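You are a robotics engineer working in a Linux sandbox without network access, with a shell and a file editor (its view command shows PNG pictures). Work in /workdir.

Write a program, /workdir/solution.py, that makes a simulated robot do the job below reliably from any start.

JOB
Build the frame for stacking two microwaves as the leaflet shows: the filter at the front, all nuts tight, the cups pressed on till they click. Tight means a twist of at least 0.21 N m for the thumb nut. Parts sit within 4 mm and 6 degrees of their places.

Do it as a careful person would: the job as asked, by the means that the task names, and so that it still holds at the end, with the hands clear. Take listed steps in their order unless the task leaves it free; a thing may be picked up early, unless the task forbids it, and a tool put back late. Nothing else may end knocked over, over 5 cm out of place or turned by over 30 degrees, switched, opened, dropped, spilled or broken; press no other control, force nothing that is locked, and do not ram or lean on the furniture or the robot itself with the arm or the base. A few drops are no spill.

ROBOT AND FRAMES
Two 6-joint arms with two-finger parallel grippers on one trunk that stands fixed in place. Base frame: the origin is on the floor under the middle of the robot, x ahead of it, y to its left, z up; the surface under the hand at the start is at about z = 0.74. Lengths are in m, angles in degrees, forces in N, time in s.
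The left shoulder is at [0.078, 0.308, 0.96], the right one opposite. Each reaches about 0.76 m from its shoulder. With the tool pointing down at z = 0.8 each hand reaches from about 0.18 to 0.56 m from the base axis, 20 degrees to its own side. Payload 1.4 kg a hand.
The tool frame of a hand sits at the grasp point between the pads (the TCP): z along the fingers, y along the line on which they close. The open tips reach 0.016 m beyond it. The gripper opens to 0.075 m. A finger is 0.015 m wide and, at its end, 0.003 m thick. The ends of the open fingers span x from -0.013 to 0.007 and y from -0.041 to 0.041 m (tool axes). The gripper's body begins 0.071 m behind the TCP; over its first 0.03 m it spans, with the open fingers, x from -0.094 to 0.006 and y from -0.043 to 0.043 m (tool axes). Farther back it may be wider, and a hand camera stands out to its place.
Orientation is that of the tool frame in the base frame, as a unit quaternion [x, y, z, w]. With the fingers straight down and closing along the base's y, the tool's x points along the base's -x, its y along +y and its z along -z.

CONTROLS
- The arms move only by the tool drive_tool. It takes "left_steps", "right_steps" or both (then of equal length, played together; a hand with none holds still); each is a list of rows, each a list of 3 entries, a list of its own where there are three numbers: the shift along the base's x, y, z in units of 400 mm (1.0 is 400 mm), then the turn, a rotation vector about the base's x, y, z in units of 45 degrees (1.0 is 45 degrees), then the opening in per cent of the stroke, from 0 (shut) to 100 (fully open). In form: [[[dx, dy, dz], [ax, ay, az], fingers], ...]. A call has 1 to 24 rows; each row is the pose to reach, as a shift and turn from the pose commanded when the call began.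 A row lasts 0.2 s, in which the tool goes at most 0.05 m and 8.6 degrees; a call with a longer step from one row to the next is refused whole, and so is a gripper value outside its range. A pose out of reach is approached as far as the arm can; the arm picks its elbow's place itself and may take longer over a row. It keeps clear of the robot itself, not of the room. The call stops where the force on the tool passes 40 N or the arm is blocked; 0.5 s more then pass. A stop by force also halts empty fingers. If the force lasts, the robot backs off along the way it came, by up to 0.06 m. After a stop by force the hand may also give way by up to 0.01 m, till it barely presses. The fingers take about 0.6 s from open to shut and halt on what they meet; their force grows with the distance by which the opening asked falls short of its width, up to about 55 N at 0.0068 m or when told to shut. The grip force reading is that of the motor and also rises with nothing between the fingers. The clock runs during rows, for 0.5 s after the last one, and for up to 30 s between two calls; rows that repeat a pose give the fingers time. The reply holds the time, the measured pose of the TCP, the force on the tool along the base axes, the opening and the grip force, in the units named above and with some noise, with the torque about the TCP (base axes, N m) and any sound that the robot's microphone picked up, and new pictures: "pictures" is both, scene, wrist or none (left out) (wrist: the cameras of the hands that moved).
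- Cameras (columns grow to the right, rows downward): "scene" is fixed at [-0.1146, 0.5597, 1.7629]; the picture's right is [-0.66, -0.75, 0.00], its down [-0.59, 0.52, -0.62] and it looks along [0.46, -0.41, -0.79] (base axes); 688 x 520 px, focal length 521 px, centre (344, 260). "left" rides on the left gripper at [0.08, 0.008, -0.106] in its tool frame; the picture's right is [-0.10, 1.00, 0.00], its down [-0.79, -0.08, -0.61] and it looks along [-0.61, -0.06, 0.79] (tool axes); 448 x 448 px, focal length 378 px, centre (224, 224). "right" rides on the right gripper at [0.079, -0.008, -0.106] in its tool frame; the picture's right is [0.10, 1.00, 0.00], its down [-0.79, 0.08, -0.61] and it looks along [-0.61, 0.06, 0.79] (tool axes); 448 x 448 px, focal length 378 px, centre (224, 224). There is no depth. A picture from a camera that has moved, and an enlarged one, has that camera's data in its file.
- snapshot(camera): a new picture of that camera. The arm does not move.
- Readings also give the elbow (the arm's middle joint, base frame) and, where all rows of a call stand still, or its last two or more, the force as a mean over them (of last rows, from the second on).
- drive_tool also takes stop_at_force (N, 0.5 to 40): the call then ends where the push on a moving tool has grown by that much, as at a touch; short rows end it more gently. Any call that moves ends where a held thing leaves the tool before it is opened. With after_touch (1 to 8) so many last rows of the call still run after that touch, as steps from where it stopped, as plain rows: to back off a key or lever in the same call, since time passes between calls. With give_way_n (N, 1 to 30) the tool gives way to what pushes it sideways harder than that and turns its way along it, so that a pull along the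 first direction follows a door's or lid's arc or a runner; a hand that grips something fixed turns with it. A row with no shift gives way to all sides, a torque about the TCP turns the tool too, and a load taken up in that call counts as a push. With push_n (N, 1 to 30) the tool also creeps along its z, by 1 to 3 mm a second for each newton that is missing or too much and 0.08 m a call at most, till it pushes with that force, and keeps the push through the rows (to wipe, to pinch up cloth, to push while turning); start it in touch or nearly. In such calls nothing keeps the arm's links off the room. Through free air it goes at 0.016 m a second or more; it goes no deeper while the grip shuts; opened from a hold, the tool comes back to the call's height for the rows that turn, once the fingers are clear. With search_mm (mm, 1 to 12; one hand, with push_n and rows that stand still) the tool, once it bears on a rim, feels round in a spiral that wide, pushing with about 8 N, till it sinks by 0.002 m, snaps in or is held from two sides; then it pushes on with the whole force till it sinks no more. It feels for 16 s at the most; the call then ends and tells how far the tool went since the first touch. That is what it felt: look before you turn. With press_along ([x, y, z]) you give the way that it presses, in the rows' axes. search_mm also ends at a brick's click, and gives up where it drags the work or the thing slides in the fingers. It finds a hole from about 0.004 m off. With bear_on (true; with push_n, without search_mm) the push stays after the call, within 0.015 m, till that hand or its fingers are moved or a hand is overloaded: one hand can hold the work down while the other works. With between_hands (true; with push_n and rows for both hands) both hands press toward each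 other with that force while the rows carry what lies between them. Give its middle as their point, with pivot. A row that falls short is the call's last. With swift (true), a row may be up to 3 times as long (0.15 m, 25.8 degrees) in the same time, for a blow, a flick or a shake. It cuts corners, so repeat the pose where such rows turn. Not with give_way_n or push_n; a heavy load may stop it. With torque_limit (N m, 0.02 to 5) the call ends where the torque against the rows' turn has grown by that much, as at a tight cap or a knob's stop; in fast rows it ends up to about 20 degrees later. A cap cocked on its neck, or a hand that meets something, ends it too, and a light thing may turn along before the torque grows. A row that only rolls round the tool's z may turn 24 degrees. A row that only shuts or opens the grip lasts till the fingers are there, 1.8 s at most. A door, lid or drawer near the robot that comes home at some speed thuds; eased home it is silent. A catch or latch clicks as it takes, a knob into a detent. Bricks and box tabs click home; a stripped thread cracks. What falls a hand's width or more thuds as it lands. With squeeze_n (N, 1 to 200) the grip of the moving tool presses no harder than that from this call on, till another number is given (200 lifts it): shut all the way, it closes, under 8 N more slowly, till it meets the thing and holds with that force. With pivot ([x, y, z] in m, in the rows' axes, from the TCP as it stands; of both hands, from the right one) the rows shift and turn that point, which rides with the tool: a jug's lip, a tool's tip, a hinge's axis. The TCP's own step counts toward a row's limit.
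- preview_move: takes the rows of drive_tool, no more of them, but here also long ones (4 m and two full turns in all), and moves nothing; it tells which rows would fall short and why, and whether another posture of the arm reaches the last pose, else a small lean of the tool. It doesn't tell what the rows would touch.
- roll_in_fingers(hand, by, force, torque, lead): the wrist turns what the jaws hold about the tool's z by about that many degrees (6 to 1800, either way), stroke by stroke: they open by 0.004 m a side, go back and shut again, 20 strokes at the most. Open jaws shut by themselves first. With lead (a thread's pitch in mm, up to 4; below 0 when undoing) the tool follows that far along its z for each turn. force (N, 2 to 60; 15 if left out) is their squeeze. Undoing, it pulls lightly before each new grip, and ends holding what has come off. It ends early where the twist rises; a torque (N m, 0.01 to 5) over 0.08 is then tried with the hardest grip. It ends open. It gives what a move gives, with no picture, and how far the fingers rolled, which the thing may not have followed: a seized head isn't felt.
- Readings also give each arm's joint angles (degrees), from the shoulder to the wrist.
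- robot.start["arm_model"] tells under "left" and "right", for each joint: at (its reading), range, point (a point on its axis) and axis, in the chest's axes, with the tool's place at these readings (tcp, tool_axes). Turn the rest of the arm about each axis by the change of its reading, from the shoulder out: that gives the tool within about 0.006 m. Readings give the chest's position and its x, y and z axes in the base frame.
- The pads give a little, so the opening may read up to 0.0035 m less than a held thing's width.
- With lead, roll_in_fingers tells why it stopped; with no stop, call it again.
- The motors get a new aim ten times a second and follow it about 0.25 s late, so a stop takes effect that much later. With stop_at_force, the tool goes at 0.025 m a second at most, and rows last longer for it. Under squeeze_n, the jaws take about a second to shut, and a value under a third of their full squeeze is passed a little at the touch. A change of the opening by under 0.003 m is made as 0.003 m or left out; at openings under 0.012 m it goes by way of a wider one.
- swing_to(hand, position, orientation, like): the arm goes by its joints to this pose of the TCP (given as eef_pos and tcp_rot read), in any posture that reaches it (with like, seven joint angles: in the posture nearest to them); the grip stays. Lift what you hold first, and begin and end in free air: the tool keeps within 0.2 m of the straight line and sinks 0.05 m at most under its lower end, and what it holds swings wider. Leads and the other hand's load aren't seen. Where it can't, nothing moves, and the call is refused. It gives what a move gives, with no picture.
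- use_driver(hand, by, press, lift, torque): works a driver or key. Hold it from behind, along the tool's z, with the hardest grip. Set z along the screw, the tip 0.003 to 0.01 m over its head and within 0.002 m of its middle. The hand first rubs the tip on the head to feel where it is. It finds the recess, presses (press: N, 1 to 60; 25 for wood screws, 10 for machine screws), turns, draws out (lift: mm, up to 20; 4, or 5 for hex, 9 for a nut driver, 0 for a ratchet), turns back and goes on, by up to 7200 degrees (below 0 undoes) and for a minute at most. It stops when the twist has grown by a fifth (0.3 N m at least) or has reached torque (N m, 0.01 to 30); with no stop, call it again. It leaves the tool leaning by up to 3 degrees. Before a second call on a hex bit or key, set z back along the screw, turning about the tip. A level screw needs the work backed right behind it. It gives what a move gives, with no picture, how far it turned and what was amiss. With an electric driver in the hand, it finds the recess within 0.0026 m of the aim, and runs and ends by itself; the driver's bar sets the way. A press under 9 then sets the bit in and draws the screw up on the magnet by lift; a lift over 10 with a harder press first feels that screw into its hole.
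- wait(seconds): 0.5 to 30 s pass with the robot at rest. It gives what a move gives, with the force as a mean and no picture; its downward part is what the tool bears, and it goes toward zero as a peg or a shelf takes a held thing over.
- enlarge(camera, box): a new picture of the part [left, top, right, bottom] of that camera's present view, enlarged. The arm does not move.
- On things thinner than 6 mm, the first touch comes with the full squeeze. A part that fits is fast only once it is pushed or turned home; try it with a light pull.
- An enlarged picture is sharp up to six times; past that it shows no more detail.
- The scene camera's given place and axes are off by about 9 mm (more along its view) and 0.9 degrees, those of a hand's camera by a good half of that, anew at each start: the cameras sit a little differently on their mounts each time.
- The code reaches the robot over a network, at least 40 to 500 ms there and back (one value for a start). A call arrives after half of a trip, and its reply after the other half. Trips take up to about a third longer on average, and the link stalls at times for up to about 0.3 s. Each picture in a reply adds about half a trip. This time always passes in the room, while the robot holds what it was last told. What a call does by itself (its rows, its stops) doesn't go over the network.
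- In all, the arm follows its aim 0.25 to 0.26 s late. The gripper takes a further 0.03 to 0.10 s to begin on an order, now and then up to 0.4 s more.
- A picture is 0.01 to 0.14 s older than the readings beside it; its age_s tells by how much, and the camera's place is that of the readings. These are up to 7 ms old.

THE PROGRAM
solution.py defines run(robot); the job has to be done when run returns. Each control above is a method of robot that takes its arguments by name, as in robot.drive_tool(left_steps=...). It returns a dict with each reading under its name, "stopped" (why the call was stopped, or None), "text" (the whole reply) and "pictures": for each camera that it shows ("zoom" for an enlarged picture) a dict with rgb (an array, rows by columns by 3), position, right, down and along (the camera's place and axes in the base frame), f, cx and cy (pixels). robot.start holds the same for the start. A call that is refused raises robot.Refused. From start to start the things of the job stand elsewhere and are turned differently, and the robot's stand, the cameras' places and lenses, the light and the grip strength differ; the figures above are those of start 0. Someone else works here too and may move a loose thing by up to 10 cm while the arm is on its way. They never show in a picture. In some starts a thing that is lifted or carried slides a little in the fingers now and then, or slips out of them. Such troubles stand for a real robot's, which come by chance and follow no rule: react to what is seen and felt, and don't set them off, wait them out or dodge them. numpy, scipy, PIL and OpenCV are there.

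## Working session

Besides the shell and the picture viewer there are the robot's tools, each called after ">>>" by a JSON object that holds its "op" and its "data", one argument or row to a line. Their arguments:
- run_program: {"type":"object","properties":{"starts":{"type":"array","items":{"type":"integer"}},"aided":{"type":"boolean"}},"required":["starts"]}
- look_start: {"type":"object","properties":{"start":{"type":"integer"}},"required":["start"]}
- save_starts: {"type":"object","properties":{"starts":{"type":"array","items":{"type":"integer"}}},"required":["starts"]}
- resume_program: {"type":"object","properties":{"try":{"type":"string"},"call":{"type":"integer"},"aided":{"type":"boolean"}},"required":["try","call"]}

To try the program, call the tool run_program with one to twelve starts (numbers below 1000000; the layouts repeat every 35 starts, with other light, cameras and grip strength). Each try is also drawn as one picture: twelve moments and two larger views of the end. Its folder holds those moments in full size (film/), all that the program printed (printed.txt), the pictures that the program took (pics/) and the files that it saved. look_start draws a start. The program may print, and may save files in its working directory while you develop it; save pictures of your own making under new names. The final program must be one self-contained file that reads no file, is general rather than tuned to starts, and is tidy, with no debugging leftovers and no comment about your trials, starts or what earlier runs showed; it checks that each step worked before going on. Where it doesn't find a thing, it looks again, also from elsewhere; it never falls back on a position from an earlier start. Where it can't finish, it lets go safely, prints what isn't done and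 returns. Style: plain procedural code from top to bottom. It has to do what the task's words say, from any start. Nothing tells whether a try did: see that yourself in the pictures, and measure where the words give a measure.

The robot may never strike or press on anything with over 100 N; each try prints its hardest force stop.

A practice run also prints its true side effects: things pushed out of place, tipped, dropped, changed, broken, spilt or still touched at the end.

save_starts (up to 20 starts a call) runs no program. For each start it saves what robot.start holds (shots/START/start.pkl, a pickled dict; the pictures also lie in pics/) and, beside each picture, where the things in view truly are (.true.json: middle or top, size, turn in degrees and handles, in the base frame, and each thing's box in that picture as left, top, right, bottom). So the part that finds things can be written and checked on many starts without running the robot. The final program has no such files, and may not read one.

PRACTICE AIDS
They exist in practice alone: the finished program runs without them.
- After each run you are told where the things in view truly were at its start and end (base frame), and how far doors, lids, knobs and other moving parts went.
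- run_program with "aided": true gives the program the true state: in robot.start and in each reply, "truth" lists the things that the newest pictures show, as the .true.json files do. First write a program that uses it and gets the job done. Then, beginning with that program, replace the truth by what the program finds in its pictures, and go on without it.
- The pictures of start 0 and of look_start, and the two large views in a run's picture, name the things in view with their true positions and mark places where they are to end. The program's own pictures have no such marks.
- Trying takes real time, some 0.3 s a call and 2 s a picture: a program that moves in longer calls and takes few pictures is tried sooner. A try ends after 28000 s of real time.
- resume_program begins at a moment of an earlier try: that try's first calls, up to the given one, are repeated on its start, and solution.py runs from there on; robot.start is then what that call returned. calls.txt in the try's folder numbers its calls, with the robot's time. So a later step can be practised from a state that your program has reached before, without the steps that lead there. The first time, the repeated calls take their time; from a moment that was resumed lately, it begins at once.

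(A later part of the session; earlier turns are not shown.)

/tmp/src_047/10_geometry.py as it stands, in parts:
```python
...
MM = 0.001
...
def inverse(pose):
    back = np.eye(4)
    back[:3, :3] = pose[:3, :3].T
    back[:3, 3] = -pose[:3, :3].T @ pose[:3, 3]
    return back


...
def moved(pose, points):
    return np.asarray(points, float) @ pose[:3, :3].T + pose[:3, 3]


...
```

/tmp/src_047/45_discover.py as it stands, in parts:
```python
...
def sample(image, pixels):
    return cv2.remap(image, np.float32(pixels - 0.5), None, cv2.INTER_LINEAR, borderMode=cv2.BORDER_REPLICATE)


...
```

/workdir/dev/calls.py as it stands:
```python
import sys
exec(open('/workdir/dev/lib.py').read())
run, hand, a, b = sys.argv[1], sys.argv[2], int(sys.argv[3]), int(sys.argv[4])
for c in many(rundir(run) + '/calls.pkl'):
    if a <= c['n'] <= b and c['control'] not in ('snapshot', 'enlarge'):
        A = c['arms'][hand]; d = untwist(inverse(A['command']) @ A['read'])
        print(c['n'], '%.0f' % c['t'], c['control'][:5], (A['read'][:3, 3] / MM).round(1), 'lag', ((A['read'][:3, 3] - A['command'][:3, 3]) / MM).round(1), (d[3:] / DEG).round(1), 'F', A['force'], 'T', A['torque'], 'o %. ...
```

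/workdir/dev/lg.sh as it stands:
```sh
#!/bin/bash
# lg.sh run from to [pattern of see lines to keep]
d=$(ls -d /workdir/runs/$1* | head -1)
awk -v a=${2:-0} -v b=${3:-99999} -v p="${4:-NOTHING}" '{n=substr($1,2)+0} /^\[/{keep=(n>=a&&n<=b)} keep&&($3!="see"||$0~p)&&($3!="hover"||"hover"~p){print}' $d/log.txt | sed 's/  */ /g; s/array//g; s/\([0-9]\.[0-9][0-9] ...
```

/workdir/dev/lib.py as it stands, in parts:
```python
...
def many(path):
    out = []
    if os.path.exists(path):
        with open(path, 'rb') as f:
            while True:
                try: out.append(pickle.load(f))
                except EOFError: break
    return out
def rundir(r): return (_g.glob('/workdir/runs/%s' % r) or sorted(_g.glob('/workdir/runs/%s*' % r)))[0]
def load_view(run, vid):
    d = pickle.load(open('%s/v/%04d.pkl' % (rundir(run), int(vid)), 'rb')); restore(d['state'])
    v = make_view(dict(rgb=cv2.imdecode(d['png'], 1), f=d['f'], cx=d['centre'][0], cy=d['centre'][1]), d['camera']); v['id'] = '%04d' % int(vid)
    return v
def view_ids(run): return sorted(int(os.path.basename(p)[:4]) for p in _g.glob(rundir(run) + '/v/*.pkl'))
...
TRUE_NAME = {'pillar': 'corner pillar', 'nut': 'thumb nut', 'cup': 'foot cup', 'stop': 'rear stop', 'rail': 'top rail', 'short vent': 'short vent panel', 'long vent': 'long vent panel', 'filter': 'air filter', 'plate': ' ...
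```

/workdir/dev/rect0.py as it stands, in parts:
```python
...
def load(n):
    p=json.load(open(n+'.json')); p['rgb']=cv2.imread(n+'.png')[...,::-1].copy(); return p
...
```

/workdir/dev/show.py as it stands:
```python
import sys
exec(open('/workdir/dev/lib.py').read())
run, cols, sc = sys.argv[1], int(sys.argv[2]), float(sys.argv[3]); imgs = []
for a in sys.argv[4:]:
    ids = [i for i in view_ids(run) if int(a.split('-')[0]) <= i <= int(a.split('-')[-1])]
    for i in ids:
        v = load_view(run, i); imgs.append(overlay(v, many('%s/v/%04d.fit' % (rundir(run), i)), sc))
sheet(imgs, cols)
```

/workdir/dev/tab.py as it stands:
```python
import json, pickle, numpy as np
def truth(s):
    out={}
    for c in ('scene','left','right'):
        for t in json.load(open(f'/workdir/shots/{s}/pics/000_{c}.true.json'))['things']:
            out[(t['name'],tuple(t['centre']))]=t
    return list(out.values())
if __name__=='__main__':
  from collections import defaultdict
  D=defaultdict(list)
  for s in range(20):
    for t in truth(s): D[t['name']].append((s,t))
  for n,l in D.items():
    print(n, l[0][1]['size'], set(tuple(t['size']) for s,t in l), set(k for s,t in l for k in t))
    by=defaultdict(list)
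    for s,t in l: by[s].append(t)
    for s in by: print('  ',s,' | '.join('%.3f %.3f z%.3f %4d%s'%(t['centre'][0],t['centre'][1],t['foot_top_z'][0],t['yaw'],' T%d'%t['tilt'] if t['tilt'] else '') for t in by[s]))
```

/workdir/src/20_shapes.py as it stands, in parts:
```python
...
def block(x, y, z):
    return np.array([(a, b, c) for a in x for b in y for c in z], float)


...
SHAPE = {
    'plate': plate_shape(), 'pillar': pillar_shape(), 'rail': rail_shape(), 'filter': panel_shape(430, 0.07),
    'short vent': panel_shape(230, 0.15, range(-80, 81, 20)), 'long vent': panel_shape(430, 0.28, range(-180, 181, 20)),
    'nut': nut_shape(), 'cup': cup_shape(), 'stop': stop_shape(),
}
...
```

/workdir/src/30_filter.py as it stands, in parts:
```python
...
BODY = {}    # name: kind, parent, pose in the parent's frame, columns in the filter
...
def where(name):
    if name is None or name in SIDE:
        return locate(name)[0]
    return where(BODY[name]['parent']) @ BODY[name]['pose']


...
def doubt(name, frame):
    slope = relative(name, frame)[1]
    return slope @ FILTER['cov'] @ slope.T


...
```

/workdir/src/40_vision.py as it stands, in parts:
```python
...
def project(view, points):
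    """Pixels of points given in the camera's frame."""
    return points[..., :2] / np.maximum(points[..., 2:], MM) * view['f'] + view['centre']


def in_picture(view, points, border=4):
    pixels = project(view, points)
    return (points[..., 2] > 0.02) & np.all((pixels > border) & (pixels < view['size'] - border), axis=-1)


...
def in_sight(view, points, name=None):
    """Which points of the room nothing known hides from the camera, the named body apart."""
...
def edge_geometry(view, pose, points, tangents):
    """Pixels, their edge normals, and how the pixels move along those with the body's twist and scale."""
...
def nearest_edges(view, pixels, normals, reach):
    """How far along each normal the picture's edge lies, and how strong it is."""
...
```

```bash
cd /workdir; bash dev/lg.sh 050_start51 320 378 hover | cut -c1-130 | head -70; python3 dev/calls.py 050_start51 left 322 340 | cut -c1-140; python3 dev/show.py 050_start51 4 0.75 309 316 318 322 323 337 347 377 >/dev/null
```

```text
[322 710s] FOLLOW left 150.0 0.93 n 340 sur 1.6 (0.71 2.22 -1.73 | 0.37 -0.09 0.09)
[323 712s] at [[-1.3, 4.9, 48.9], [2.2, 3.7, 81.3]] [-0.7 -2.9 8.7]
[323 712s] hover [[2.6, 5.5, 25.3]] 6.63
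[324 716s] hover [[3.8, 0.2, -1.4]] 1.23
[325 718s] hover [[3.5, 4.3, -2.1]] 1.59
[326 721s] hover [[3.3, 4.3, -1.0]] 1.62
[327 724s] beyond 1.4
[328 725s] beyond 0.3
[329 727s] beyond -1.3
[329 727s] steer [-2.6 -2.9] [61.9 54.3]
[330 728s] steer [-3.6 -2.7] [61.8 54.3]
[331 729s] steer [-4.4 -2.4] [61.8 54.3]
[332 730s] steer [-3.8 -2.6] [62.3 54.4]
[333 732s] steer [-4.2 -2.4] [62.2 54.2]
[334 733s] steer [-3.4 -1.9] [62.1 54.1]
[337 737s] at [[2.1, 3.9, -4.2], [3.0, -1.2, 62.2]] [2.7 0.6 2.9]
[338 741s] beyond 4.4
[339 743s] steer [ 1.1 -2.6] [15.5 56.5]
[340 744s] steer [ 0.6 -2. ] [14. 56.4]
[341 746s] steer [-2. -1.8] [13.6 56.6]
[342 747s] steer [-2.8 -1.5] [13.5 56.5]
[343 748s] steer [-2.6 -1.3] [13.5 56.5]
[344 749s] steer [-4.5 -1.1] [13.4 56.5]
[347 753s] at [[2.4, 8.4, 16.6], [1.9, 6.2, 59.5]] [ 5.1 -0.2 0.2]
[348 756s] beyond 6.0
[349 758s] steer [-3.9 -2.2] [33.1 59.2]
[350 759s] steer [-1.3 -1.9] [32.7 59.1]
[351 760s] steer [-1.1 -1.9] [33.1 59. ]
[352 762s] steer [-3.6 -1.5] [32.4 59.2]
[353 763s] steer [-2.3 -1.6] [33.2 59.1]
[354 764s] steer [-3.5 -1.4] [33.1 59. ]
[357 768s] at [[6.4, 6.3, 29.4], [1.0, 5.2, 59.3]] [ 4.5 0.4 -0.4]
[358 771s] beyond 4.6
[359 773s] steer [-6.5 -1.6] [36. 59.5]
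[360 774s] steer [-9.6 -1.2] [36.6 59.2]
[361 775s] steer [-7.6 -1.1] [35.8 59.3]
[362 776s] steer [-10. -0.8] [36. 59.3]
[363 778s] steer [-6.8 -0.8] [35.7 59.2]
[364 779s] steer [-7.1 -0.6] [36. 59.3]
[367 782s] at [[7.8, 6.3, 31.4], [0.1, 5.1, 62.5]] [ 6.7 -0.1 0.6]
[368 785s] beyond 4.3
[369 787s] steer [-6.1 -0.5] [39.1 62. ]
[370 789s] steer [-6.2 -0.4] [38.1 61.9]
[371 790s] steer [-5.4 -0.1] [37.9 61.9]
[372 791s] steer [-5.7 0.1] [38.2 62. ]
[373 792s] steer [-5. 0.2] [38.2 62. ]
[374 793s] steer [-4.8 0.4] [38.4 62.2]
[377 797s] at [[3.9, 5.3, 36.9], [-0.6, 4.5, 63.1]] [ 9.6 2.6 -0.6]
[378 800s] SETBACK a filter does not go in
322 710 drive [251.  159.1 861.6] lag [  4.4 -12.1  12.7] [-0.7 -3.2  0.2] F [-1.3 -2.   8.3] T [0.5, 0.11, 0.1] o 2.2 54.1
323 712 drive [251.  159.3 861.5] lag [  4.4 -11.9  12.6] [-0.6 -3.1  0.2] F [-0.7 -2.9  8.7] T [0.51, 0.14, 0.08] o 2.2 54.1
324 716 drive [251.7 158.2 841.3] lag [  5.1 -13.   -7.6] [ -0.7 -10.3   0.7] F [ 0.6 -0.4  3.7] T [-0.56, 0.07, 0.0] o 2.3 53.7
325 718 drive [250.9 161.  839.5] lag [  5.9 -10.6   9.6] [-0.8 -3.1  1.5] F [0.5 1.5 3.3] T [-0.45, 0.06, -0.07] o 2.3 53.9
326 721 drive [251.1 160.5 840.4] lag [  8.  -10.8  10. ] [-0.9 -3.   1.7] F [-0.2  0.7  1.5] T [-0.39, 0.07, -0.13] o 2.3 52.9
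327 724 drive [251.2 159.7 840.3] lag [ 9.8 -9.   8.6] [-1.6 -2.5  2.4] F [1.4 1.3 3.5] T [-0.35, 0.02, -0.12] o 2.3 54.5
328 725 drive [251.  158.6 840.2] lag [11.4 -7.7  7.6] [-1.8 -2.   2.7] F [-0.2  1.4  2.1] T [-0.37, 0.03, -0.15] o 2.3 54.1
329 727 drive [251.  156.9 839.8] lag [11.4 -7.   7.2] [-1.7 -1.9  2.7] F [1.6 1.7 1.9] T [-0.27, 0.1, -0.17] o 2.3 54.2
330 728 drive [251.  156.5 839.8] lag [11.4 -5.9  7.2] [-1.8 -1.9  2.5] F [1.5 3.1 1.7] T [-0.32, 0.03, -0.17] o 2.3 54.0
331 729 drive [250.9 156.4 839.8] lag [13.2 -6.1  7.3] [-2.2 -1.9  2.8] F [ 0.1 -0.2  0.7] T [-0.2, -0.01, -0.22] o 2.3 54.0
332 730 drive [251.  156.5 840. ] lag [15.3 -6.2  7.5] [-2.5 -1.9  3.3] F [1.6 2.4 0.4] T [-0.29, -0.01, -0.21] o 2.3 54.4
333 732 drive [250.9 156.4 839.8] lag [17.2 -6.4  7.3] [-2.9 -1.9  3.7] F [1.3 0.6 0.9] T [-0.25, -0.04, -0.17] o 2.3 54.1
334 733 drive [250.5 156.5 839.7] lag [18.8 -6.4  7.1] [-3.1 -1.9  4. ] F [1.5 1.3 0.4] T [-0.21, -0.04, -0.18] o 2.3 54.3
335 734 drive [250.1 156.2 839.6] lag [20.3 -6.8  7. ] [-3.5 -1.8  4.3] F [ 2.7 -0.5  0.7] T [-0.14, -0.05, -0.15] o 2.3 54.0
336 736 drive [251.  153.7 834.1] lag [22.9 -9.4  1.5] [-3.7 -2.7  4.7] F [1.9 1.4 3.2] T [-0.34, -0.02, -0.14] o 2.3 54.7
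337 737 drive [251.  153.6 834. ] lag [22.9 -9.5 11.4] [-3.7 -2.7  4.7] F [2.7 0.6 2.9] T [-0.28, 0.05, -0.14] o 2.3 54.1
338 741 drive [249.6 161.8 831.8] lag [21.5 -1.3  9.2] [-3.2 -6.1  5.1] F [ 2.  -3.3 -1.2] T [0.19, -0.02, -0.12] o 2.3 53.7
339 743 drive [250.  160.3 831.4] lag [21.9 -4.7  3.7] [-3.4 -0.2  4.7] F [3.7 0.8 1.8] T [0.17, -0.04, -0.2] o 2.3 53.9
340 744 drive [249.8 160.3 831.2] lag [21.7 -0.7  3.5] [-3.4  0.   4.4] F [3.1 1.  0.4] T [0.18, -0.08, -0.22] o 2.3 53.8
```

View /workdir/m.png

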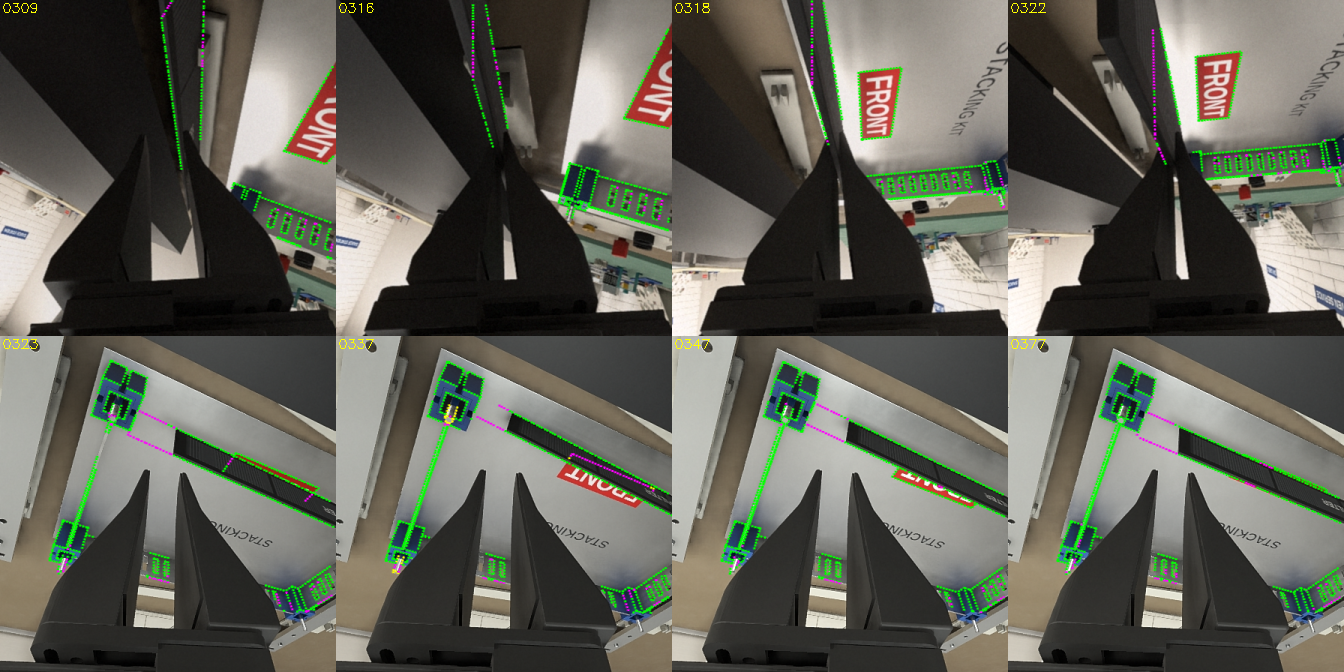

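```bash
cd /workdir; cat src/40_*
```

```text
# ---------------------------------------------------------------- fitting edges to pictures

def opponent(rgb):
    red, green, blue = np.moveaxis(rgb.astype(np.float32), 2, 0)
    return np.dstack([(red + green + blue) / 3, (red - blue) * 0.6, (red + blue - 2 * green) * 0.35])


def make_view(picture, camera):
    """Edges are found in the picture's tones, but placed in linear light, where blur does not shift them."""
    rgb = picture['rgb']
    return dict(camera=camera, rgb=rgb, f=picture['f'], centre=np.array([picture['cx'], picture['cy']]),
                size=np.array(rgb.shape[1::-1]), tones=opponent(rgb), light=opponent(((rgb + 14.0) / 269) ** 2.4))


def project(view, points):
    """Pixels of points given in the camera's frame."""
    return points[..., :2] / np.maximum(points[..., 2:], MM) * view['f'] + view['centre']


def in_picture(view, points, border=4):
    pixels = project(view, points)
    return (points[..., 2] > 0.02) & np.all((pixels > border) & (pixels < view['size'] - border), axis=-1)


def hidden(eye, points, solids, slack=0.0):
    """Which points have a solid between them and the eye, more than the slack before them."""
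    planes, starts = bundle(solids)
    near = planes[:, :3] @ eye + planes[:, 3]
    far = points @ planes[:, :3].T + planes[:, 3]
    cut = near / (near - far + 1e-12)
    enter = np.maximum.reduceat(np.where(near > 0, np.where(far > 0, 2, cut), -1), starts, axis=1)
    leave = np.minimum.reduceat(np.where((near <= 0) & (far > 0), cut, 1), starts, axis=1)
    before = 1 - slack / np.linalg.norm(points - eye, axis=1, keepdims=True)
    return np.any((enter > 0) & (enter < np.minimum(leave, before)), axis=1)


def in_sight(view, points, name=None):
    """Which points of the room nothing known hides from the camera, the named body apart."""
    eye = where(view['camera'])[:3, 3]
    columns = BODY[view['camera']]['columns']
    grow = MM + math.sqrt(FILTER['cov'][columns, columns][0, 0])
    robot = ROBOT_SOLIDS + arm_solids('left', grow) + arm_solids('right', grow)
    seen = ~hidden(eye, points, robot)
    others = [planes for other in things() if other != name for planes in body_solids(other)]
    return seen & ~hidden(eye, points, others, 4 * MM) if others else seen


def squashing(name):
    """How the fingers deform a body: a held cup goes oval."""
    body = BODY[name]
    if body['kind'] != 'cup' or body['parent'] not in SIDE:
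        return np.eye(4)
    narrow = min(1.0, ARM[body['parent']]['opening'] / 0.039)
    axes = turn(2, math.atan2(-body['pose'][1, 0], body['pose'][1, 1]) / DEG)
    return axes @ np.diag([1 + 0.2 * (1 - narrow), narrow, 1, 1]) @ axes.T


def stand_out(kind, eye, points, tangents, groups):
    """Which edge points can be made out: not a vent's slots at a grazing angle, and of the black filter only its outline."""
    if kind == 'filter':
        faces_seen = np.sum((eye * np.sign(points) > np.abs(points)) & (np.abs(tangents) < 0.5), axis=1)
        return (faces_seen == 1) & (np.abs(tangents[:, 1]) < 0.5)
    return kind not in PANELS or (groups < 12) | (abs(eye[1]) > 0.27 * np.linalg.norm(eye - points, axis=1))


def own_samples(view, name, pose, spacing=4):
    """Visible points on a body's edges, with tangents and edge numbers; pose is in the camera's frame."""
    form, squash = SHAPE[BODY[name]['kind']], squashing(name)
    pose = pose @ squash
    eye = np.linalg.inv(pose)[:3, 3]
    points, tangents, groups = [form['points']], [form['tangents']], [form['groups']]
    for number, (x, y, low, high, radius) in enumerate(form['rounds']):
        distance = math.hypot(eye[0] - x, eye[1] - y)
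        heights = np.arange(low + 0.5 * MM, high, 0.7 * MM)
        for side in (0, 1) if distance > radius * 1.2 else ():
            angle = math.atan2(eye[1] - y, eye[0] - x) + (2 * side - 1) * math.acos(radius / distance)
            points.append(block([x + radius * math.cos(angle)], [y + radius * math.sin(angle)], heights))
            tangents.append(np.tile((0, 0, 1.0), (len(heights), 1)))
            groups.append(np.full(len(heights), 500 + 2 * number + side))
    points, tangents, groups = np.vstack(points), np.vstack(tangents), np.concatenate(groups)
    keep = np.flatnonzero(in_picture(view, moved(pose, points)) & stand_out(BODY[name]['kind'], eye, points, tangents, groups))
    if len(keep) > 1:
        steps = np.linalg.norm(np.diff(project(view, moved(pose, points[keep])), axis=0), axis=1)
        walked = np.cumsum(np.where(np.diff(keep) == 1, np.minimum(steps, spacing), 0))
        keep = keep[1:][np.diff(walked // spacing, prepend=0) > 0]
    keep = keep[~hidden(eye, points[keep], [placed(planes, np.eye(4), -0.3 * MM) for planes in form['solids']])]
    keep = keep[in_sight(view, moved(where(view['camera']) @ pose, points[keep]), name)]
    return moved(squash, points[keep]), moved(squash, tangents[keep]), groups[keep]


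def edge_samples(view, names, pose):
    """The samples of some bodies that move as one, in the frame of the first."""
    samples = []
    for number, name in enumerate(names):
        own = inverse(where(names[0])) @ where(name)
        points, tangents, groups = own_samples(view, name, pose @ own)
        samples.append((moved(own, points), tangents @ own[:3, :3].T, groups + 1000 * number))
    return [np.concatenate(column) for column in zip(*samples)]


def edge_geometry(view, pose, points, tangents):
    """Pixels, their edge normals, and how the pixels move along those with the body's twist and scale."""
    seen = moved(pose, points)
    pixels = project(view, seen)
    along = project(view, moved(pose, points + tangents * 1e-4)) - pixels
    normals = np.c_[along[:, 1], -along[:, 0]] / (np.linalg.norm(along, axis=1, keepdims=True) + 1e-12)
    rate = np.c_[normals, -np.sum(normals * seen[:, :2], axis=1) / seen[:, 2]] * view['f'] / seen[:, 2:]
    rate = rate @ pose[:3, :3]
    return pixels, normals, np.c_[rate, np.cross(points, rate), np.sum(rate * points, axis=1)]


def nearest_edges(view, pixels, normals, reach):
    """How far along each normal the picture's edge lies, and how strong it is."""
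    offsets = np.arange(-reach - 3, reach + 4)
    along = np.c_[-normals[:, 1], normals[:, 0]]
    grid = (pixels[:, None, None] - 0.5 + normals[:, None, None] * offsets[:, None]
            + along[:, None, None] * np.array([-1.5, -0.5, 0.5, 1.5])[:, None, None])
    grid = grid.reshape(len(pixels), -1, 2).astype(np.float32)
    strips = cv2.remap(view['light'], grid, None, cv2.INTER_LINEAR, borderMode=cv2.BORDER_REPLICATE)
    strips = strips.reshape(len(pixels), 4, len(offsets), 3).mean(axis=1)
    slopes = np.linalg.norm(gaussian_filter1d(strips, 0.8, axis=1, order=1), axis=2)
    before, middle, after = slopes[:, 2:-4], slopes[:, 3:-3], slopes[:, 4:-2]
    peaks = middle * (middle >= before) * (middle >= after) * 112 / strips[:, 3:-3, 0] ** 0.583
    best = np.argmax(peaks / (peaks + 4) * np.exp(-0.5 * (offsets[3:-3] / (0.7 * reach)) ** 2), axis=1)
    a, b, c = (values[np.arange(len(best)), best] for values in (before, middle, after))
    fine = np.clip(0.5 * (a - c) / np.minimum(a - 2 * b + c, -1e-6), -0.6, 0.6)
    return best - reach + fine, peaks[np.arange(len(best)), best]


def edge_map(view):
    """For twelve directions of the normal and each pixel, the nearest edge pixel of that direction."""
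    if 'edges' not in view:
        smooth = cv2.GaussianBlur(view['tones'], (0, 0), 1.0)
        dx, dy = cv2.Sobel(smooth, cv2.CV_32F, 1, 0), cv2.Sobel(smooth, cv2.CV_32F, 0, 1)
        edges = cv2.Canny(dx.astype(np.int16), dy.astype(np.int16), 12, 22, L2gradient=True) > 0
        angle = np.arctan2(2 * (dx * dy).sum(axis=2), (dx * dx - dy * dy).sum(axis=2)) / 2 / math.pi * 12
        maps = []
        for direction in range(12):
            own = edges & (np.abs((angle - direction + 6) % 12 - 6) < 1.1)
            labels = cv2.distanceTransformWithLabels(np.uint8(~own), cv2.DIST_L2, 3, labelType=cv2.DIST_LABEL_PIXEL)[1]
            maps.append(np.float32(np.vstack([(-999, -999), np.argwhere(own)[:, ::-1] + 0.5]))[labels])
        view.update(edges=np.array(maps), contours=np.uint8(edges))
    return view['edges']


def search_edges(view, names, pose, cov):
    """A few good poses within a covariance of this one: many random starts are drawn to the nearest edges."""
    points, tangents, groups = edge_samples(view, names, pose)
    if len(points) < 12:
        return []
    pick = np.argsort(RANDOM.random(len(points)) * np.sqrt(np.bincount(groups)[groups]))[:120]
    points = points[pick]
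    _, normals, rates = edge_geometry(view, pose, points, tangents[pick])
    rates = rates[:, :6]
    width = math.sqrt(np.trace(rates.T @ rates @ cov) / len(points))
    if width < 0.7:
        return []
    direction = np.round(np.arctan2(normals[:, 1], normals[:, 0]) / math.pi * 12).astype(int) % 12
    outer = (rates[:, :, None] * rates[:, None, :]).reshape(-1, 36)
    prior = np.linalg.inv(cov)
    count = int(np.clip(60 * width, 80, 1200))
    twists = RANDOM.normal(size=(count, 6)) @ np.linalg.cholesky(cov).T * 1.2
    scales = 2 * max(width / 2, 1) ** RANDOM.random((count, 1))
    for step in range(13):
        turned = pose[:3, :3] @ Rotation.from_rotvec(twists[:, 3:]).as_matrix()
        seen = points @ turned.transpose(0, 2, 1) + moved(pose, twists[:, :3])[:, None]
        pixels = project(view, seen)
        column, row = np.moveaxis(np.clip(pixels, 0, view['size'] - 1).astype(int), 2, 0)
        gaps = edge_map(view)[direction, row, column] - pixels
        squares = np.sum(gaps ** 2, axis=2)
        scores = np.mean(1 / (1 + squares / (2.5 if step > 7 else 6)), axis=1)
        order = np.argsort(0.003 * np.sum((twists @ prior) * twists, axis=1) - scores)
        if step == 12:
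            break
        weights = 0.3 / scales ** 2 / (1 + squares / scales ** 2) ** 2
        normal = (weights @ outer).reshape(-1, 6, 6) + 2 * prior
        gradient = (weights * np.sum(gaps * normals, axis=2)) @ rates - twists @ prior * (step > 3)
        twists = twists + np.linalg.solve(normal, gradient[:, :, None])[:, :, 0]
        scales = np.maximum(scales * 0.7, 1.5)
        if step in (3, 5, 7):
            twists, scales = twists[order[:len(order) // 3 + 8]], scales[order[:len(order) // 3 + 8]]
    best = []
    for six in twists[order]:
        if all(np.abs(rates @ (six - other)).max() > 2.5 for other in best):
            best.append(six)
    return [pose @ twist(six) for six in best[:3]]


def fit_edges(view, names, pose, expected, cov):
    """Refines a pose in the camera's frame; gives it with the picture's information and its support."""
    prior = np.linalg.inv(cov)
    size = SHAPE[BODY[names[0]]['kind']]['size']
    points, tangents, groups = edge_samples(view, names, pose)
    if len(points) < 12:
        return None
    member = groups[:, None] == np.unique(groups)
    unsure = np.where(np.unique(groups) >= 500, 0.4 * MM, 0.1 * MM)
    for reach, tolerance in ((4, 1.5), (3, 1.0), (2, 0.7)):
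        pixels, normals, rates = edge_geometry(view, pose, points, tangents)
        gaps, strength = nearest_edges(view, pixels, normals, reach)
        bias = 0.2 ** 2 + (unsure * view['f'] / np.linalg.norm(moved(pose, points), axis=1).mean()) ** 2
        offset = untwist(inverse(expected) @ pose)
        step = np.zeros(6)
        for _ in range(3):
            left = gaps - rates[:, :6] @ step
            weights = (strength > 1.2) / (0.25 ** 2 + (1.5 / (strength + 1e-3)) ** 2) / (1 + (left / tolerance) ** 2) ** 2
            table = np.c_[rates, gaps]
            shared = (member * weights[:, None]).T @ table
            normal = (table.T * weights) @ table - (shared.T / (1 / bias + weights @ member)) @ shared
            normal -= np.outer(normal[:, 6], normal[6]) / (normal[6, 6] + (size / (0.3 * MM)) ** 2)
            information, pull = normal[:6, :6], normal[:6, 7] + normal[:6, :6] @ offset
            step = np.linalg.solve(information + prior, pull) - offset
        pose = pose @ twist(step)
    left = gaps - rates[:, :6] @ step
    good = (strength > 1.5) & (np.abs(left) < 0.8 + member @ np.sqrt(bias))
    blur = np.linalg.inv(np.eye(6) + information @ spread(0.08, 0.08, 0.08, *[0.15 * MM / size / DEG] * 3))
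    offset = offset + step
    shares = (member @ member.sum(axis=0)) ** (-0.5 * (BODY[names[0]]['kind'] == 'filter'))
    return dict(pose=pose, information=blur @ information, pull=blur @ (pull - information @ offset),
                support=np.average(good, weights=shares), count=len(good),
                surprise=math.sqrt(offset @ prior @ offset),
                dbg=(pixels + normals * gaps[:, None], good, points, groups, left, strength, normals))  #dbg


def match(view, name, guesses=(), around=None, riders=()):
    """Fits a body, with its riders, where it is expected or else around each of some guesses at its pose in the room."""
    camera = where(view['camera'])
    expected = inverse(camera) @ where(name)
    cov = doubt(name, view['camera']) + spread(0.05, 0.05, 0.05, 0.02, 0.02, 0.02)
    starts = []
    for pose in [inverse(camera) @ guess for guess in guesses] or [expected]:
        starts += [pose] + search_edges(view, [name, *riders], pose, around if guesses else cov)
    fits = [fit_edges(view, [name, *riders], pose, expected, cov) for pose in starts]
    return max(filter(None, fits), key=lambda fit: fit['support'] - 0.002 * fit['surprise'] ** 2, default=None)


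def sight(view, name, guesses=(), around=None, support=0.5):
    """Measures a body in a picture: True if it is found, False if not, None if it is out of view."""
    fit = match(view, name, guesses, around)
    found = fit and bool(fit['support'] >= support and fit['surprise'] < 6)
    dbg_sight(view, name, fit, found)  #dbg
    if found:
        fuse(name, view['camera'], fit['pose'], fit['information'], fit['pull'])
    return found


def colour_mask(view, colour):
    """Where the picture shows a colour, with the holes in coloured things filled."""
    if colour not in view:
        red, green, blue = np.moveaxis(cv2.GaussianBlur(view['rgb'].astype(np.float32), (0, 0), 0.8) + 4, 2, 0)
        masks = dict(red=(red > 2.1 * green) & (red > 2.1 * blue) & (green < 1.35 * blue) & (red > 50),
                     blue=(blue > 1.45 * red) & (blue > 1.2 * green) & (blue > 24),
                     orange=(red > 0.97 * green) & (green > 1.44 * blue) & (red > 50),
                     black=np.maximum(red, np.maximum(green, blue)) < max(62, 0.48 * np.median(red[:len(red) // 3])))
        mask = cv2.morphologyEx(np.uint8(masks[colour]), cv2.MORPH_CLOSE, np.ones((5, 5), np.uint8))
        if colour == 'blue':
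            mask |= cv2.morphologyEx(mask, cv2.MORPH_CLOSE, np.ones((21, 21), np.uint8)) & (blue + 8 > red)
        if colour != 'black':
            cv2.drawContours(mask, cv2.findContours(mask, cv2.RETR_EXTERNAL, cv2.CHAIN_APPROX_SIMPLE)[0], -1, 1, -1)
        view[colour] = np.float32(mask)
    return view[colour]


def on_level(view, pixels, height):
    """The points of a level plane that some pixels show."""
    camera = where(view['camera'])
    pixels = np.atleast_2d(pixels)
    rays = np.c_[(pixels - view['centre']) / view['f'], np.ones(len(pixels))] @ camera[:3, :3].T
    return camera[:3, 3] + rays * (height - camera[2, 3]) / np.minimum(rays[:, 2:], -1e-3)
```

```bash
cd /workdir; cat > dev/t45.py <<'E'
import sys
exec(open('/workdir/dev/lib.py').read())
run, kind = sys.argv[1], sys.argv[2]
for i in view_ids(run):
    if not int(sys.argv[3]) <= i <= int(sys.argv[4]): continue
    fits = [f for f in many('%s/v/%04d.fit' % (rundir(run), i)) if f['kind'] == kind]
    if not fits: continue
    v = load_view(run, i); d = pickle.load(open('%s/v/%04d.pkl' % (rundir(run), i), 'rb')); tr = d.get('truth') or []
    tr = tr['things'] if isinstance(tr, dict) else tr
    T = [t for t in tr if t['name'] == TRUE_NAME[kind]]
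    for f in fits:
        print(i, v['camera'][:5], f['found'], 'sup %.2f n %d' % (f['support'], f['count']), (where(v['camera']) @ f['pose'])[:3, 3].round(3), [t['centre'] for t in T], 'sx %.1f' % (math.sqrt(doubt(f['name'], None)[0, 0]) / MM) if f['name'] in BODY else '')
E
python3 dev/t45.py 050_start51 filter 0 325; grep "long filter" runs/050_start51/log.txt;  python3 dev/show.py 050_start51 4 0.75 304-307 >/dev/null
```

```text
307 left  True sup 0.90 n 163 [ 0.171 -0.112  0.77 ] [[0.175, -0.062, 0.772]] sx 6.0
309 left  True sup 0.81 n 104 [ 0.172 -0.111  0.769] [[0.175, -0.062, 0.772]] sx 1.1
316 left  True sup 0.75 n 88 [ 0.187 -0.109  0.845] [[0.188, -0.064, 0.844]] sx 3.2
318 left  True sup 0.78 n 90 [ 0.245 -0.002  0.841] [[0.247, 0.043, 0.849]] sx 3.2
320 right True sup 0.75 n 157 [ 0.246 -0.017  0.848] [[0.247, 0.043, 0.849]] sx 3.2
322 left  True sup 0.52 n 80 [ 0.246 -0.02   0.854] [[0.246, 0.042, 0.835]] sx 1.0
323 right True sup 0.80 n 154 [0.245 0.001 0.832] [[0.246, 0.043, 0.834]] sx 2.2
[73 154s] long filter 0.2241492661461234 [ 0.1642 -0.0987  0.7717]
```

View /workdir/m.png

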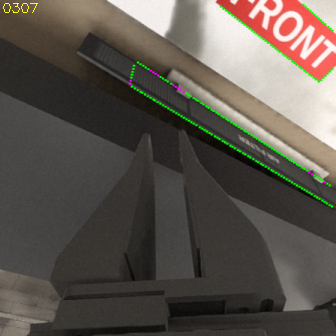

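```bash
cd /workdir; du -sh runs; ls -d runs/*/v | wc -l; cat > dev/t46.py <<'E'
import sys
exec(open('/workdir/dev/lib.py').read())
def overhang(view, name, pose):
    half = SHAPE[BODY[name]['kind']]['size'] / 2
    shifts, xs = np.arange(-50, 51) * 2 * MM, np.arange(-half - 0.099, half + 0.1, 2 * MM)
    near, votes = math.copysign(1.5 * MM, inverse(pose)[1, 3]), 0
    for y, z in ((-near, 0.024), (near, -0.024)):
        points = block(xs, (y,), (z,))
        gaps, strength = nearest_edges(view, *edge_geometry(view, pose, points, np.eye(3)[0])[:2], 3)
        seen = in_picture(view, moved(pose, points)) & in_sight(view, moved(where(view['camera']) @ pose, points), name)
        votes = votes + seen * (((strength > 2) & (np.abs(gaps) < 1.5)) - 0.5)
    scores = np.convolve(votes, np.ones(len(xs) - 100), 'valid') - 30 * np.abs(shifts)
    return shifts[np.argmax(scores)], scores.max() - scores[50]
kind = sys.argv[2]
for run in sorted(_g.glob('/workdir/runs/' + sys.argv[1] + '*')):
    run = os.path.basename(run); out = []; n = 0
    for i in view_ids(run):
        fits = [f for f in many('%s/v/%04d.fit' % (rundir(run), i)) if f['kind'] == kind]
        if not fits or fits[-1]['support'] < 0.4: continue
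        f = fits[-1]; v = load_view(run, i); d = pickle.load(open('%s/v/%04d.pkl' % (rundir(run), i), 'rb')); tr = d.get('truth') or []
        if f['name'] not in BODY or BODY[f['name']]['parent'] in ('plate', v['camera'].split()[0]): continue
        tr = tr['things'] if isinstance(tr, dict) else tr
        P = where(v['camera']) @ f['pose']
        T = sorted([t for t in tr if t['name'] == TRUE_NAME[kind]], key=lambda t: np.linalg.norm(t['centre'] - P[:3, 3]))
        err = moved(inverse(P), T[0]['centre'])[0] if T else np.nan
        s, gain = overhang(v, f['name'], f['pose']); n += 1
        if gain > 2.5 or abs(err) > 0.016: out.append('%d%s e%.0f s%.0f g%.1f' % (i, 'L' if BODY[f['name']]['parent'] is None else '', err / MM, s / MM, gain))
    if n: print(run, n, '; '.join(out[:9]))
E
python3 dev/t46.py 050 filter; python3 dev/t46.py 04 filter
```

```text
8.2G	runs
87
050_start41 22 
050_start42 2 
050_start43 12 
050_start44 12 372L e-0 s10 g4.7; 387 e-1 s-28 g6.7
050_start45 11 350L e-1 s34 g7.5
050_start46 10 430L e-0 s-18 g4.0
050_start47 10 352L e1 s-46 g10.1
050_start48 12 328L e2 s-24 g5.3
050_start49 10 
050_start50 14 471L e125 s100 g22.0; 473L e135 s-100 g21.0; 475L e135 s100 g21.0
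050_start51 79 307L e50 s50 g23.5; 309L e49 s8 g1.8; 320 e60 s58 g23.8; 323 e42 s42 g18.7; 337 e45 s40 g13.3; 347 e42 s40 g18.8; 357 e42 s42 g19.7; 367 e40 s40 g17.8; 377 e38 s36 g15.9
050_start53 11 394 e0 s38 g4.4
041_start41 10 341 e-2 s20 g7.4; 345 e-3 s20 g4.9; 347 e-2 s26 g5.7
046_start36 12 381L e0 s18 g4.0; 395 e-0 s-28 g4.7; 398 e-0 s-28 g3.7
046_start37 12 384L e4 s-34 g7.5; 400 e5 s24 g4.3; 418 e6 s6 g2.8
046_start39 35 371L e1 s-72 g15.8; 384 e-2 s60 g12.2; 387 e-4 s88 g9.4; 391 e-4 s26 g6.2; 397 e-8 s-16 g5.0; 401 e-8 s-20 g7.9; 403 e-8 s-20 g4.4; 405 e-10 s-14 g3.1; 407 e-10 s-24 g5.3
046_start41 35 323L e-12 s-100 g21.0; 332L e-11 s32 g2.5; 344 e-4 s28 g7.2; 349 e-4 s-16 g3.5; 396 e-2 s12 g3.6; 407 e-6 s-18 g4.5; 410 e-6 s-18 g3.5; 413 e-5 s-10 g2.7
047_start42 2 
048_start35 14 343L e-1 s-22 g4.8; 356 e-3 s56 g4.3; 359 e-3 s22 g6.8; 362 e-3 s56 g7.8; 367 e-2 s-8 g2.8; 379 e-4 s-28 g3.2
048_start37 13 446 e1 s-30 g4.6
048_start38 2 345L e-2 s32 g6.0
048_start39 3 316L e3 s-30 g6.6
048_start40 11 361L e4 s-28 g6.2
048_start41 28 448 e-4 s-12 g2.6; 495L e25 s42 g1.7; 498L e25 s0 g0.0
048_start43 21 
```

```bash
cd /workdir; python3 - <<'E'
s = open('dev/t46.py').read()
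a = s.index('def overhang'); b = s.index('kind = sys')
s = s[:a] + '''def overhang(view, name, pose):
    shifts, xs = np.arange(-100, 101) * 2 * MM, np.arange(-207, 208) * 2 * MM
    near, votes = math.copysign(1.5 * MM, inverse(pose)[1, 3]), 0
    lines = [block(xs, (y,), (z,)) for y, z in ((-near, 0.024), (near, -0.024), (near, 0.017), (near, -0.012))]
    seen = [in_picture(view, moved(pose, line)) & in_sight(view, moved(where(view['camera']) @ pose, line), name) for line in lines]
    tones = np.array([sample(view['tones'], project(view, moved(pose, line))[None])[0, :, 0] for line in lines[2:]]).min(axis=0)
    within = seen[2] & (np.abs(xs) < 0.215)
    if within.sum() < 10: return 0, 0
    dark = tones < 1.5 * np.percentile(tones[within], 40) + 15
    for line, shown in zip(lines[:2], seen):
        gaps, strength = nearest_edges(view, *edge_geometry(view, pose, line, np.eye(3)[0])[:2], 3)
        votes = votes + 0.5 * shown * (strength > 2) * (np.abs(gaps) < 1.5)
    scores = np.convolve(np.where(dark, votes ** 2, -1.0 * seen[2] * seen[3]), np.ones(215), 'valid') - 120 * np.abs(shifts)
    return shifts[np.argmax(scores)], scores.max() - scores[100]
''' + s[b:]
open('dev/t46.py', 'w').write(s)
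E
python3 dev/t46.py 050 filter; python3 dev/t46.py 04 filter; python3 dev/t46.py 03 filter
```

```text
050_start41 22 
050_start42 2 
050_start43 12 
050_start44 12 372L e-0 s40 g4.0
050_start45 11 
050_start46 10 
050_start47 10 
050_start48 12 
050_start49 10 
050_start50 14 471L e125 s0 g0.0; 473L e135 s0 g0.0; 475L e135 s0 g0.0
050_start51 79 307L e50 s50 g19.0; 309L e49 s8 g0.0; 320 e60 s60 g22.8; 323 e42 s42 g16.0; 337 e45 s46 g13.5; 347 e42 s42 g16.0; 357 e42 s42 g16.0; 367 e40 s42 g16.0; 377 e38 s38 g14.4
050_start53 11 
041_start41 10 341 e-2 s16 g4.6; 345 e-3 s22 g2.9
046_start36 12 
046_start37 12 
046_start39 35 397 e-8 s-16 g3.8; 401 e-8 s-16 g5.3; 459L e312 s0 g0.0; 465L e311 s0 g0.0; 471L e311 s0 g0.0; 477L e311 s0 g0.0; 485L e313 s0 g0.0; 493L e134 s0 g0.0; 496L e139 s76 g0.4
046_start41 35 344 e-4 s30 g6.2
047_start42 2 
048_start35 14 
048_start37 13 398L e4 s18 g4.8
048_start38 2 345L e-2 s92 g5.7
048_start39 3 
048_start40 11 
048_start41 28 495L e25 s0 g0.0; 498L e25 s12 g0.1
048_start43 21 
034_start16 20 
034_start7 40 
038_start16 19 544 e4 s-24 g4.1
038_start5 28 
038_start7 59 568L e0 s16 g3.1; 616L e0 s14 g3.1; 626L e0 s14 g3.1; 682L e-0 s16 g3.1; 692L e-0 s12 g3.8; 725L e0 s-10 g3.0; 735L e0 s-10 g3.0; 768L e-0 s16 g3.1; 773L e-0 s-10 g3.0
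```

```bash
cd /workdir; bash dev/lg.sh 050_start50 466 500 filter | cut -c1-150 | head -30; python3 dev/t45.py 050_start50 filter 0 500; grep "long filter" runs/050_start50/log.txt; python3 dev/show.py 050_start50 4 0.7 467-490 >/dev/null
```

```text
[467 1154s] FOLLOW left 150.0 0.96 n 526 sur 1.3 (0.13 -1.59 -0.44 | -0.04 -0.09 -0.24)
[467 1154s] SEATED? short vent 2 True [[-1.2, 1.9, 0.8], [-1.2, 1.1, 0.6]] 1.46
[468 1156s] CHECKPOINT 8 filter real 1496
[471 1167s] see 0471 right filter 1 OK sup 0.99 n 75 sur 4.3 (0.08 11.73 4.94 | 1.98 0.19 -0.79) rank 0
[471 1167s] grasp filter 1 22 inf None
[471 1167s] grasp filter 1 22 inf None
[471 1167s] grasp filter 1 22 inf None
[471 1167s] SETBACK a filter is out of reach
[473 1191s] see 0473 right filter 1 OK sup 0.58 n 83 sur 3.6 (-10.11 3.56 -7.72 | -1.69 -0.03 0.05) rank 0
[473 1191s] grasp filter 1 22 inf None
[473 1191s] grasp filter 1 22 inf None
[473 1191s] grasp filter 1 22 inf None
[473 1191s] SETBACK a filter is out of reach
[475 1213s] see 0475 right filter 1 OK sup 0.96 n 73 sur 4.7 (0.07 10.90 7.81 | 4.25 0.07 -0.10) rank 1
[475 1213s] grasp filter 1 22 inf None
[475 1213s] grasp filter 1 22 inf None
[475 1213s] grasp filter 1 22 inf None
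[475 1213s] SETBACK a filter is out of reach
[477 1236s] long filter 0.15 [ 0.20 -0.09 0.77]
[480 1247s] FOLLOW left 150.0 0.89 n 427 sur 2.8 (-1.63 -0.94 -1.72 | -0.11 0.36 -0.23)
[480 1247s] see 0480 left filter 1 OK sup 0.93 n 90 sur 1.2 (5.40 -0.19 -1.92 | 0.13 -0.22 0.21) rank 0
[480 1247s] grasp filter 1 22 2.2 ('right', 'steep 6', 3, 'lean 6', ([ 0., 0., 18.]), ([ 55., 24., 123., 36., 84., -33.]))
[483 1256s] see 0483 right filter 1 OK sup 0.98 n 161 sur 1.1 (0.12 0.29 0.47 | -0.23 0.05 -0.11) rank 0
[483 1256s] grasp filter 1 22 1.9 ('right', 'steep 6', 3, 'lean 6', ([ 0., 0., 18.]), ([ 55., 24., 123., 36., 84., -33.]))
[487 1264s] closed filter 1 2.4 of 3.0 50.8 (1.26 0.08 2.16 | 0.05 0.30 -0.11)
[487 1264s] draw out 0.0 0.03 1 [ 0.10 -0.00 0. ]
[489 1268s] lifted [-2.68 -1.20 -5.93] [-5.07 -4.9 -4.83] [ 0.2 -0.1 -0.3]
[490 1269s] see 0490 right filter 1 OK sup 0.99 n 77 sur 0.0 (0.01 0.09 0.07 | 0.08 -0.04 -0.02) rank 0
[492 1273s] see 0492 right filter 1 OK sup 1.00 n 77 sur 0.0 (0.07 0.09 0.07 | 0.12 -0.54 0.00) rank 0
[494 1278s] FOLLOW left 150.0 0.87 n 727 sur 3.1 (-2.74 0.46 -3.44 | 0.28 0.50 -0.06)
471 right True sup 0.99 n 75 [ 0.141 -0.217  0.775] [[0.208, -0.093, 0.772]] sx 6.0
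473 right True sup 0.58 n 83 [ 0.138 -0.227  0.768] [[0.208, -0.093, 0.772]] sx 6.0
475 right True sup 0.96 n 73 [ 0.128 -0.227  0.776] [[0.208, -0.093, 0.772]] sx 1.6
480 left  True sup 0.93 n 90 [ 0.21  -0.092  0.77 ] [[0.208, -0.093, 0.772]] sx 6.0
483 right True sup 0.98 n 161 [ 0.209 -0.092  0.77 ] [[0.208, -0.093, 0.772]] sx 1.3
490 right True sup 0.99 n 77 [ 0.204 -0.096  0.843] [[0.204, -0.096, 0.845]] sx 3.1
492 right True sup 1.00 n 77 [ 0.302 -0.086  0.841] [[0.301, -0.085, 0.843]] sx 3.1
494 left  True sup 0.99 n 127 [ 0.303 -0.086  0.841] [[0.301, -0.085, 0.843]] sx 3.1
496 right True sup 1.00 n 78 [ 0.3   -0.084  0.835] [[0.299, -0.085, 0.837]] sx 1.0
497 left  True sup 0.91 n 126 [ 0.301 -0.086  0.835] [[0.299, -0.085, 0.837]] sx 1.0
[73 157s] long filter 0.12213428480084985 [ 0.153  -0.2172  0.7704]
[477 1236s] long filter 0.159319711625576 [ 0.209  -0.0975  0.7716]
```

View /workdir/m.png

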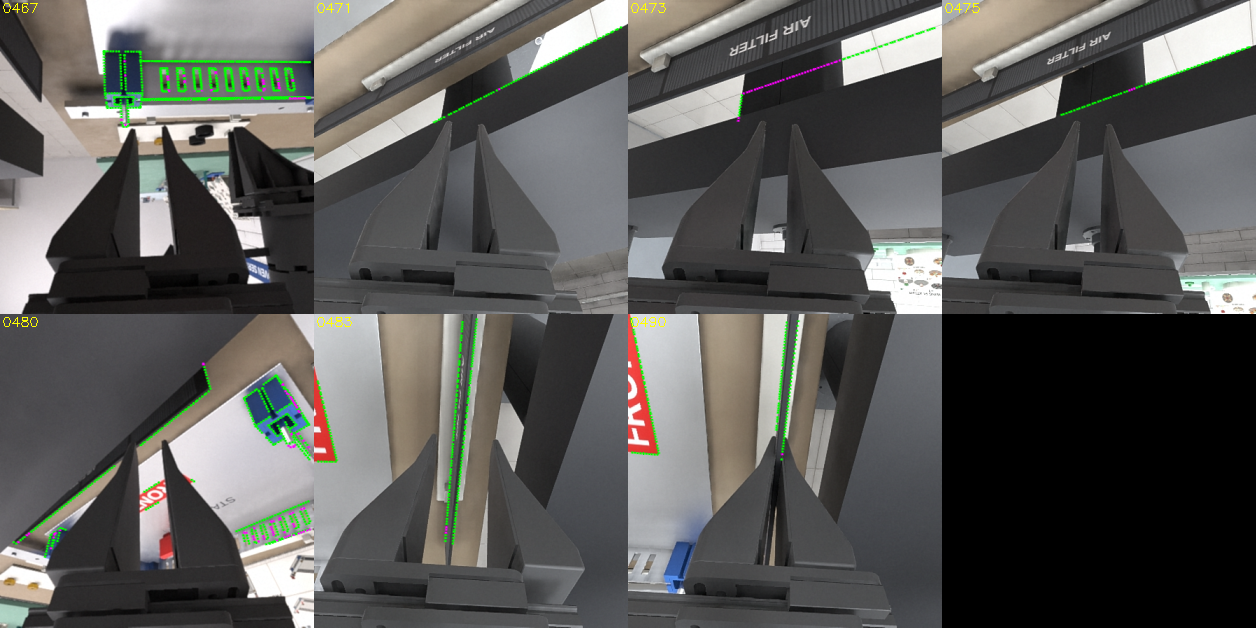

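```bash
cd /workdir; bash dev/lg.sh 050_start44 135 162 "pillar . " | grep -v "BAD.*new" | cut -c1-140 | head -24; echo; bash dev/lg.sh 050_start46 175 225 hover| cut -c1-160 | head -24; python3 dev/show.py 050_start44 4 0.6 138-147 >/dev/null
```

```text
[135 276s] CHECKPOINT 3 pillar real 344
[135 276s] grasp pillar 2 8 4.5 ('right', 'steep 53', 40, 'lean 0', ([-0., 0., 11.]), ([-13., 75., 46., 14., 121., 26.]))
[138 284s] see 0138 right pillar 2 OK sup 0.60 n 216 sur 1.5 (-2.12 1.18 6.29 | 2.64 0.79 5.56) new ['0.80', '0.67'] share 1.00 seen 1.00 be
[138 284s] grasp pillar 2 8 2.8 ('right', 'steep 52', 40, 'lean 0', ([ 0., 0., 23.]), ([-14., 68., 58., 5., 112., 19.]))
[143 295s] closed pillar 2 40.0 of 40.0 27.6 (-0.58 -0.73 0.12 | 0.01 0.32 -0.17)
[144 298s] lifted [ -4.31 1.39 -22.19] [-1.44 0.26 -7.08] [ 0.3 -0.3 -2.4]
[145 298s] see 0145 right pillar 2 BAD sup 0.41 n 145 sur 2.4 (-0.42 3.16 1.18 | -5.83 -1.95 -0.89) rank 0
[145 298s] SETBACK the pillar in the hand cannot be made out
[147 304s] see 0147 right pillar 2 BAD sup 0.43 n 146 sur 2.7 (-1.99 2.68 0.48 | -5.01 -5.79 -0.58) rank 0
[147 304s] SETBACK the pillar in the hand cannot be made out
[149 306s] see 0149 right pillar 2 BAD sup 0.41 n 145 sur 2.1 (-0.67 2.76 1.50 | -4.60 -2.50 -0.97) rank 0
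[149 306s] SETBACK the pillar in the hand cannot be made out
[158 326s] see 0158 right pillar 2 OK sup 0.60 n 161 sur 2.2 (-0.26 4.09 1.22 | -4.53 -2.75 -1.06) 
[158 326s] grasp pillar 2 8 3.1 ('right', 'steep 57', 40, 'lean 0', ([ 0., 0., 23.]), ([-13., 68., 61., -1., 117., 19.]))
[160 329s] see 0160 right pillar 2 BAD sup 0.53 n 171 sur 1.2 (-3.39 0.32 0.19 | -0.14 -1.20 0.09) 
[160 329s] SETBACK a pillar is not where it was
[162 333s] see 0162 right pillar 2 OK sup 0.98 n 188 sur 2.1 (5.49 2.09 -4.96 | -4.09 -9.41 -6.44) new ['0.90', '0.84'] share 1.00 seen 1.00
[162 333s] grasp pillar 2 8 3.9 ('right', 'steep 52', 40, 'lean 0', ([-0., 0., 11.]), ([-14., 72., 51., 9., 114., 20.]))

[176 408s] grasp long vent 1 22 9.0 ('right', 'steep 43', 3, 'lean 21', ([-9., 0., 23.]), ([ 14., 76., 46., 28., 58., 106.]))
[179 418s] grasp long vent 1 22 9.1 ('right', 'steep 42', 3, 'lean 21', ([-9., 0., 23.]), ([ 14., 76., 44., 30., 58., 105.]))
[182 423s] hover [[3.2, -1.2, 8.5]] 0.84
[183 426s] hover [[5.8, 1.2, 9.3]] 1.75
[185 431s] SETBACK the fingers do not get round a long vent
[190 444s] grasp long vent 1 22 10.6 ('right', 'steep 37', 3, 'lean 27', ([-7., 0., 23.]), ([ 16., 74., 46., 30., 67., 106.]))
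[193 453s] grasp long vent 1 22 11.0 ('right', 'steep 43', 3, 'lean 30', ([-9., 0., 18.]), ([ 15., 76., 47., 25., 59., 105.]))
[196 459s] hover [[3.2, -3.1, 12.0]] 0.94
[197 462s] hover [[10.7, -0.8, 12.4]] 2.39
[199 467s] SETBACK the fingers do not get round a long vent
[204 480s] grasp long vent 1 22 9.1 ('right', 'steep 43', 3, 'lean 21', ([-9., 0., 23.]), ([ 14., 76., 45., 29., 58., 105.]))
[207 489s] grasp long vent 1 22 9.1 ('right', 'steep 43', 3, 'lean 24', ([-9., 0., 18.]), ([ 15., 75., 48., 26., 60., 105.]))
[210 495s] hover [[3.1, -0.5, 8.2]] 0.64
[211 498s] hover [[5.0, 0.8, 8.3]] 1.54
[213 503s] SETBACK the fingers do not get round a long vent
[218 516s] grasp long vent 1 22 9.2 ('right', 'steep 43', 3, 'lean 21', ([-9., 0., 23.]), ([ 14., 76., 44., 29., 58., 105.]))
[221 525s] grasp long vent 1 22 9.2 ('right', 'steep 43', 3, 'lean 24', ([-9., 0., 18.]), ([ 15., 76., 47., 26., 59., 105.]))
[224 531s] hover [[3.9, -2.4, 11.0]] 1.14
[225 534s] hover [[8.8, -1.9, 10.4]] 1.83
```

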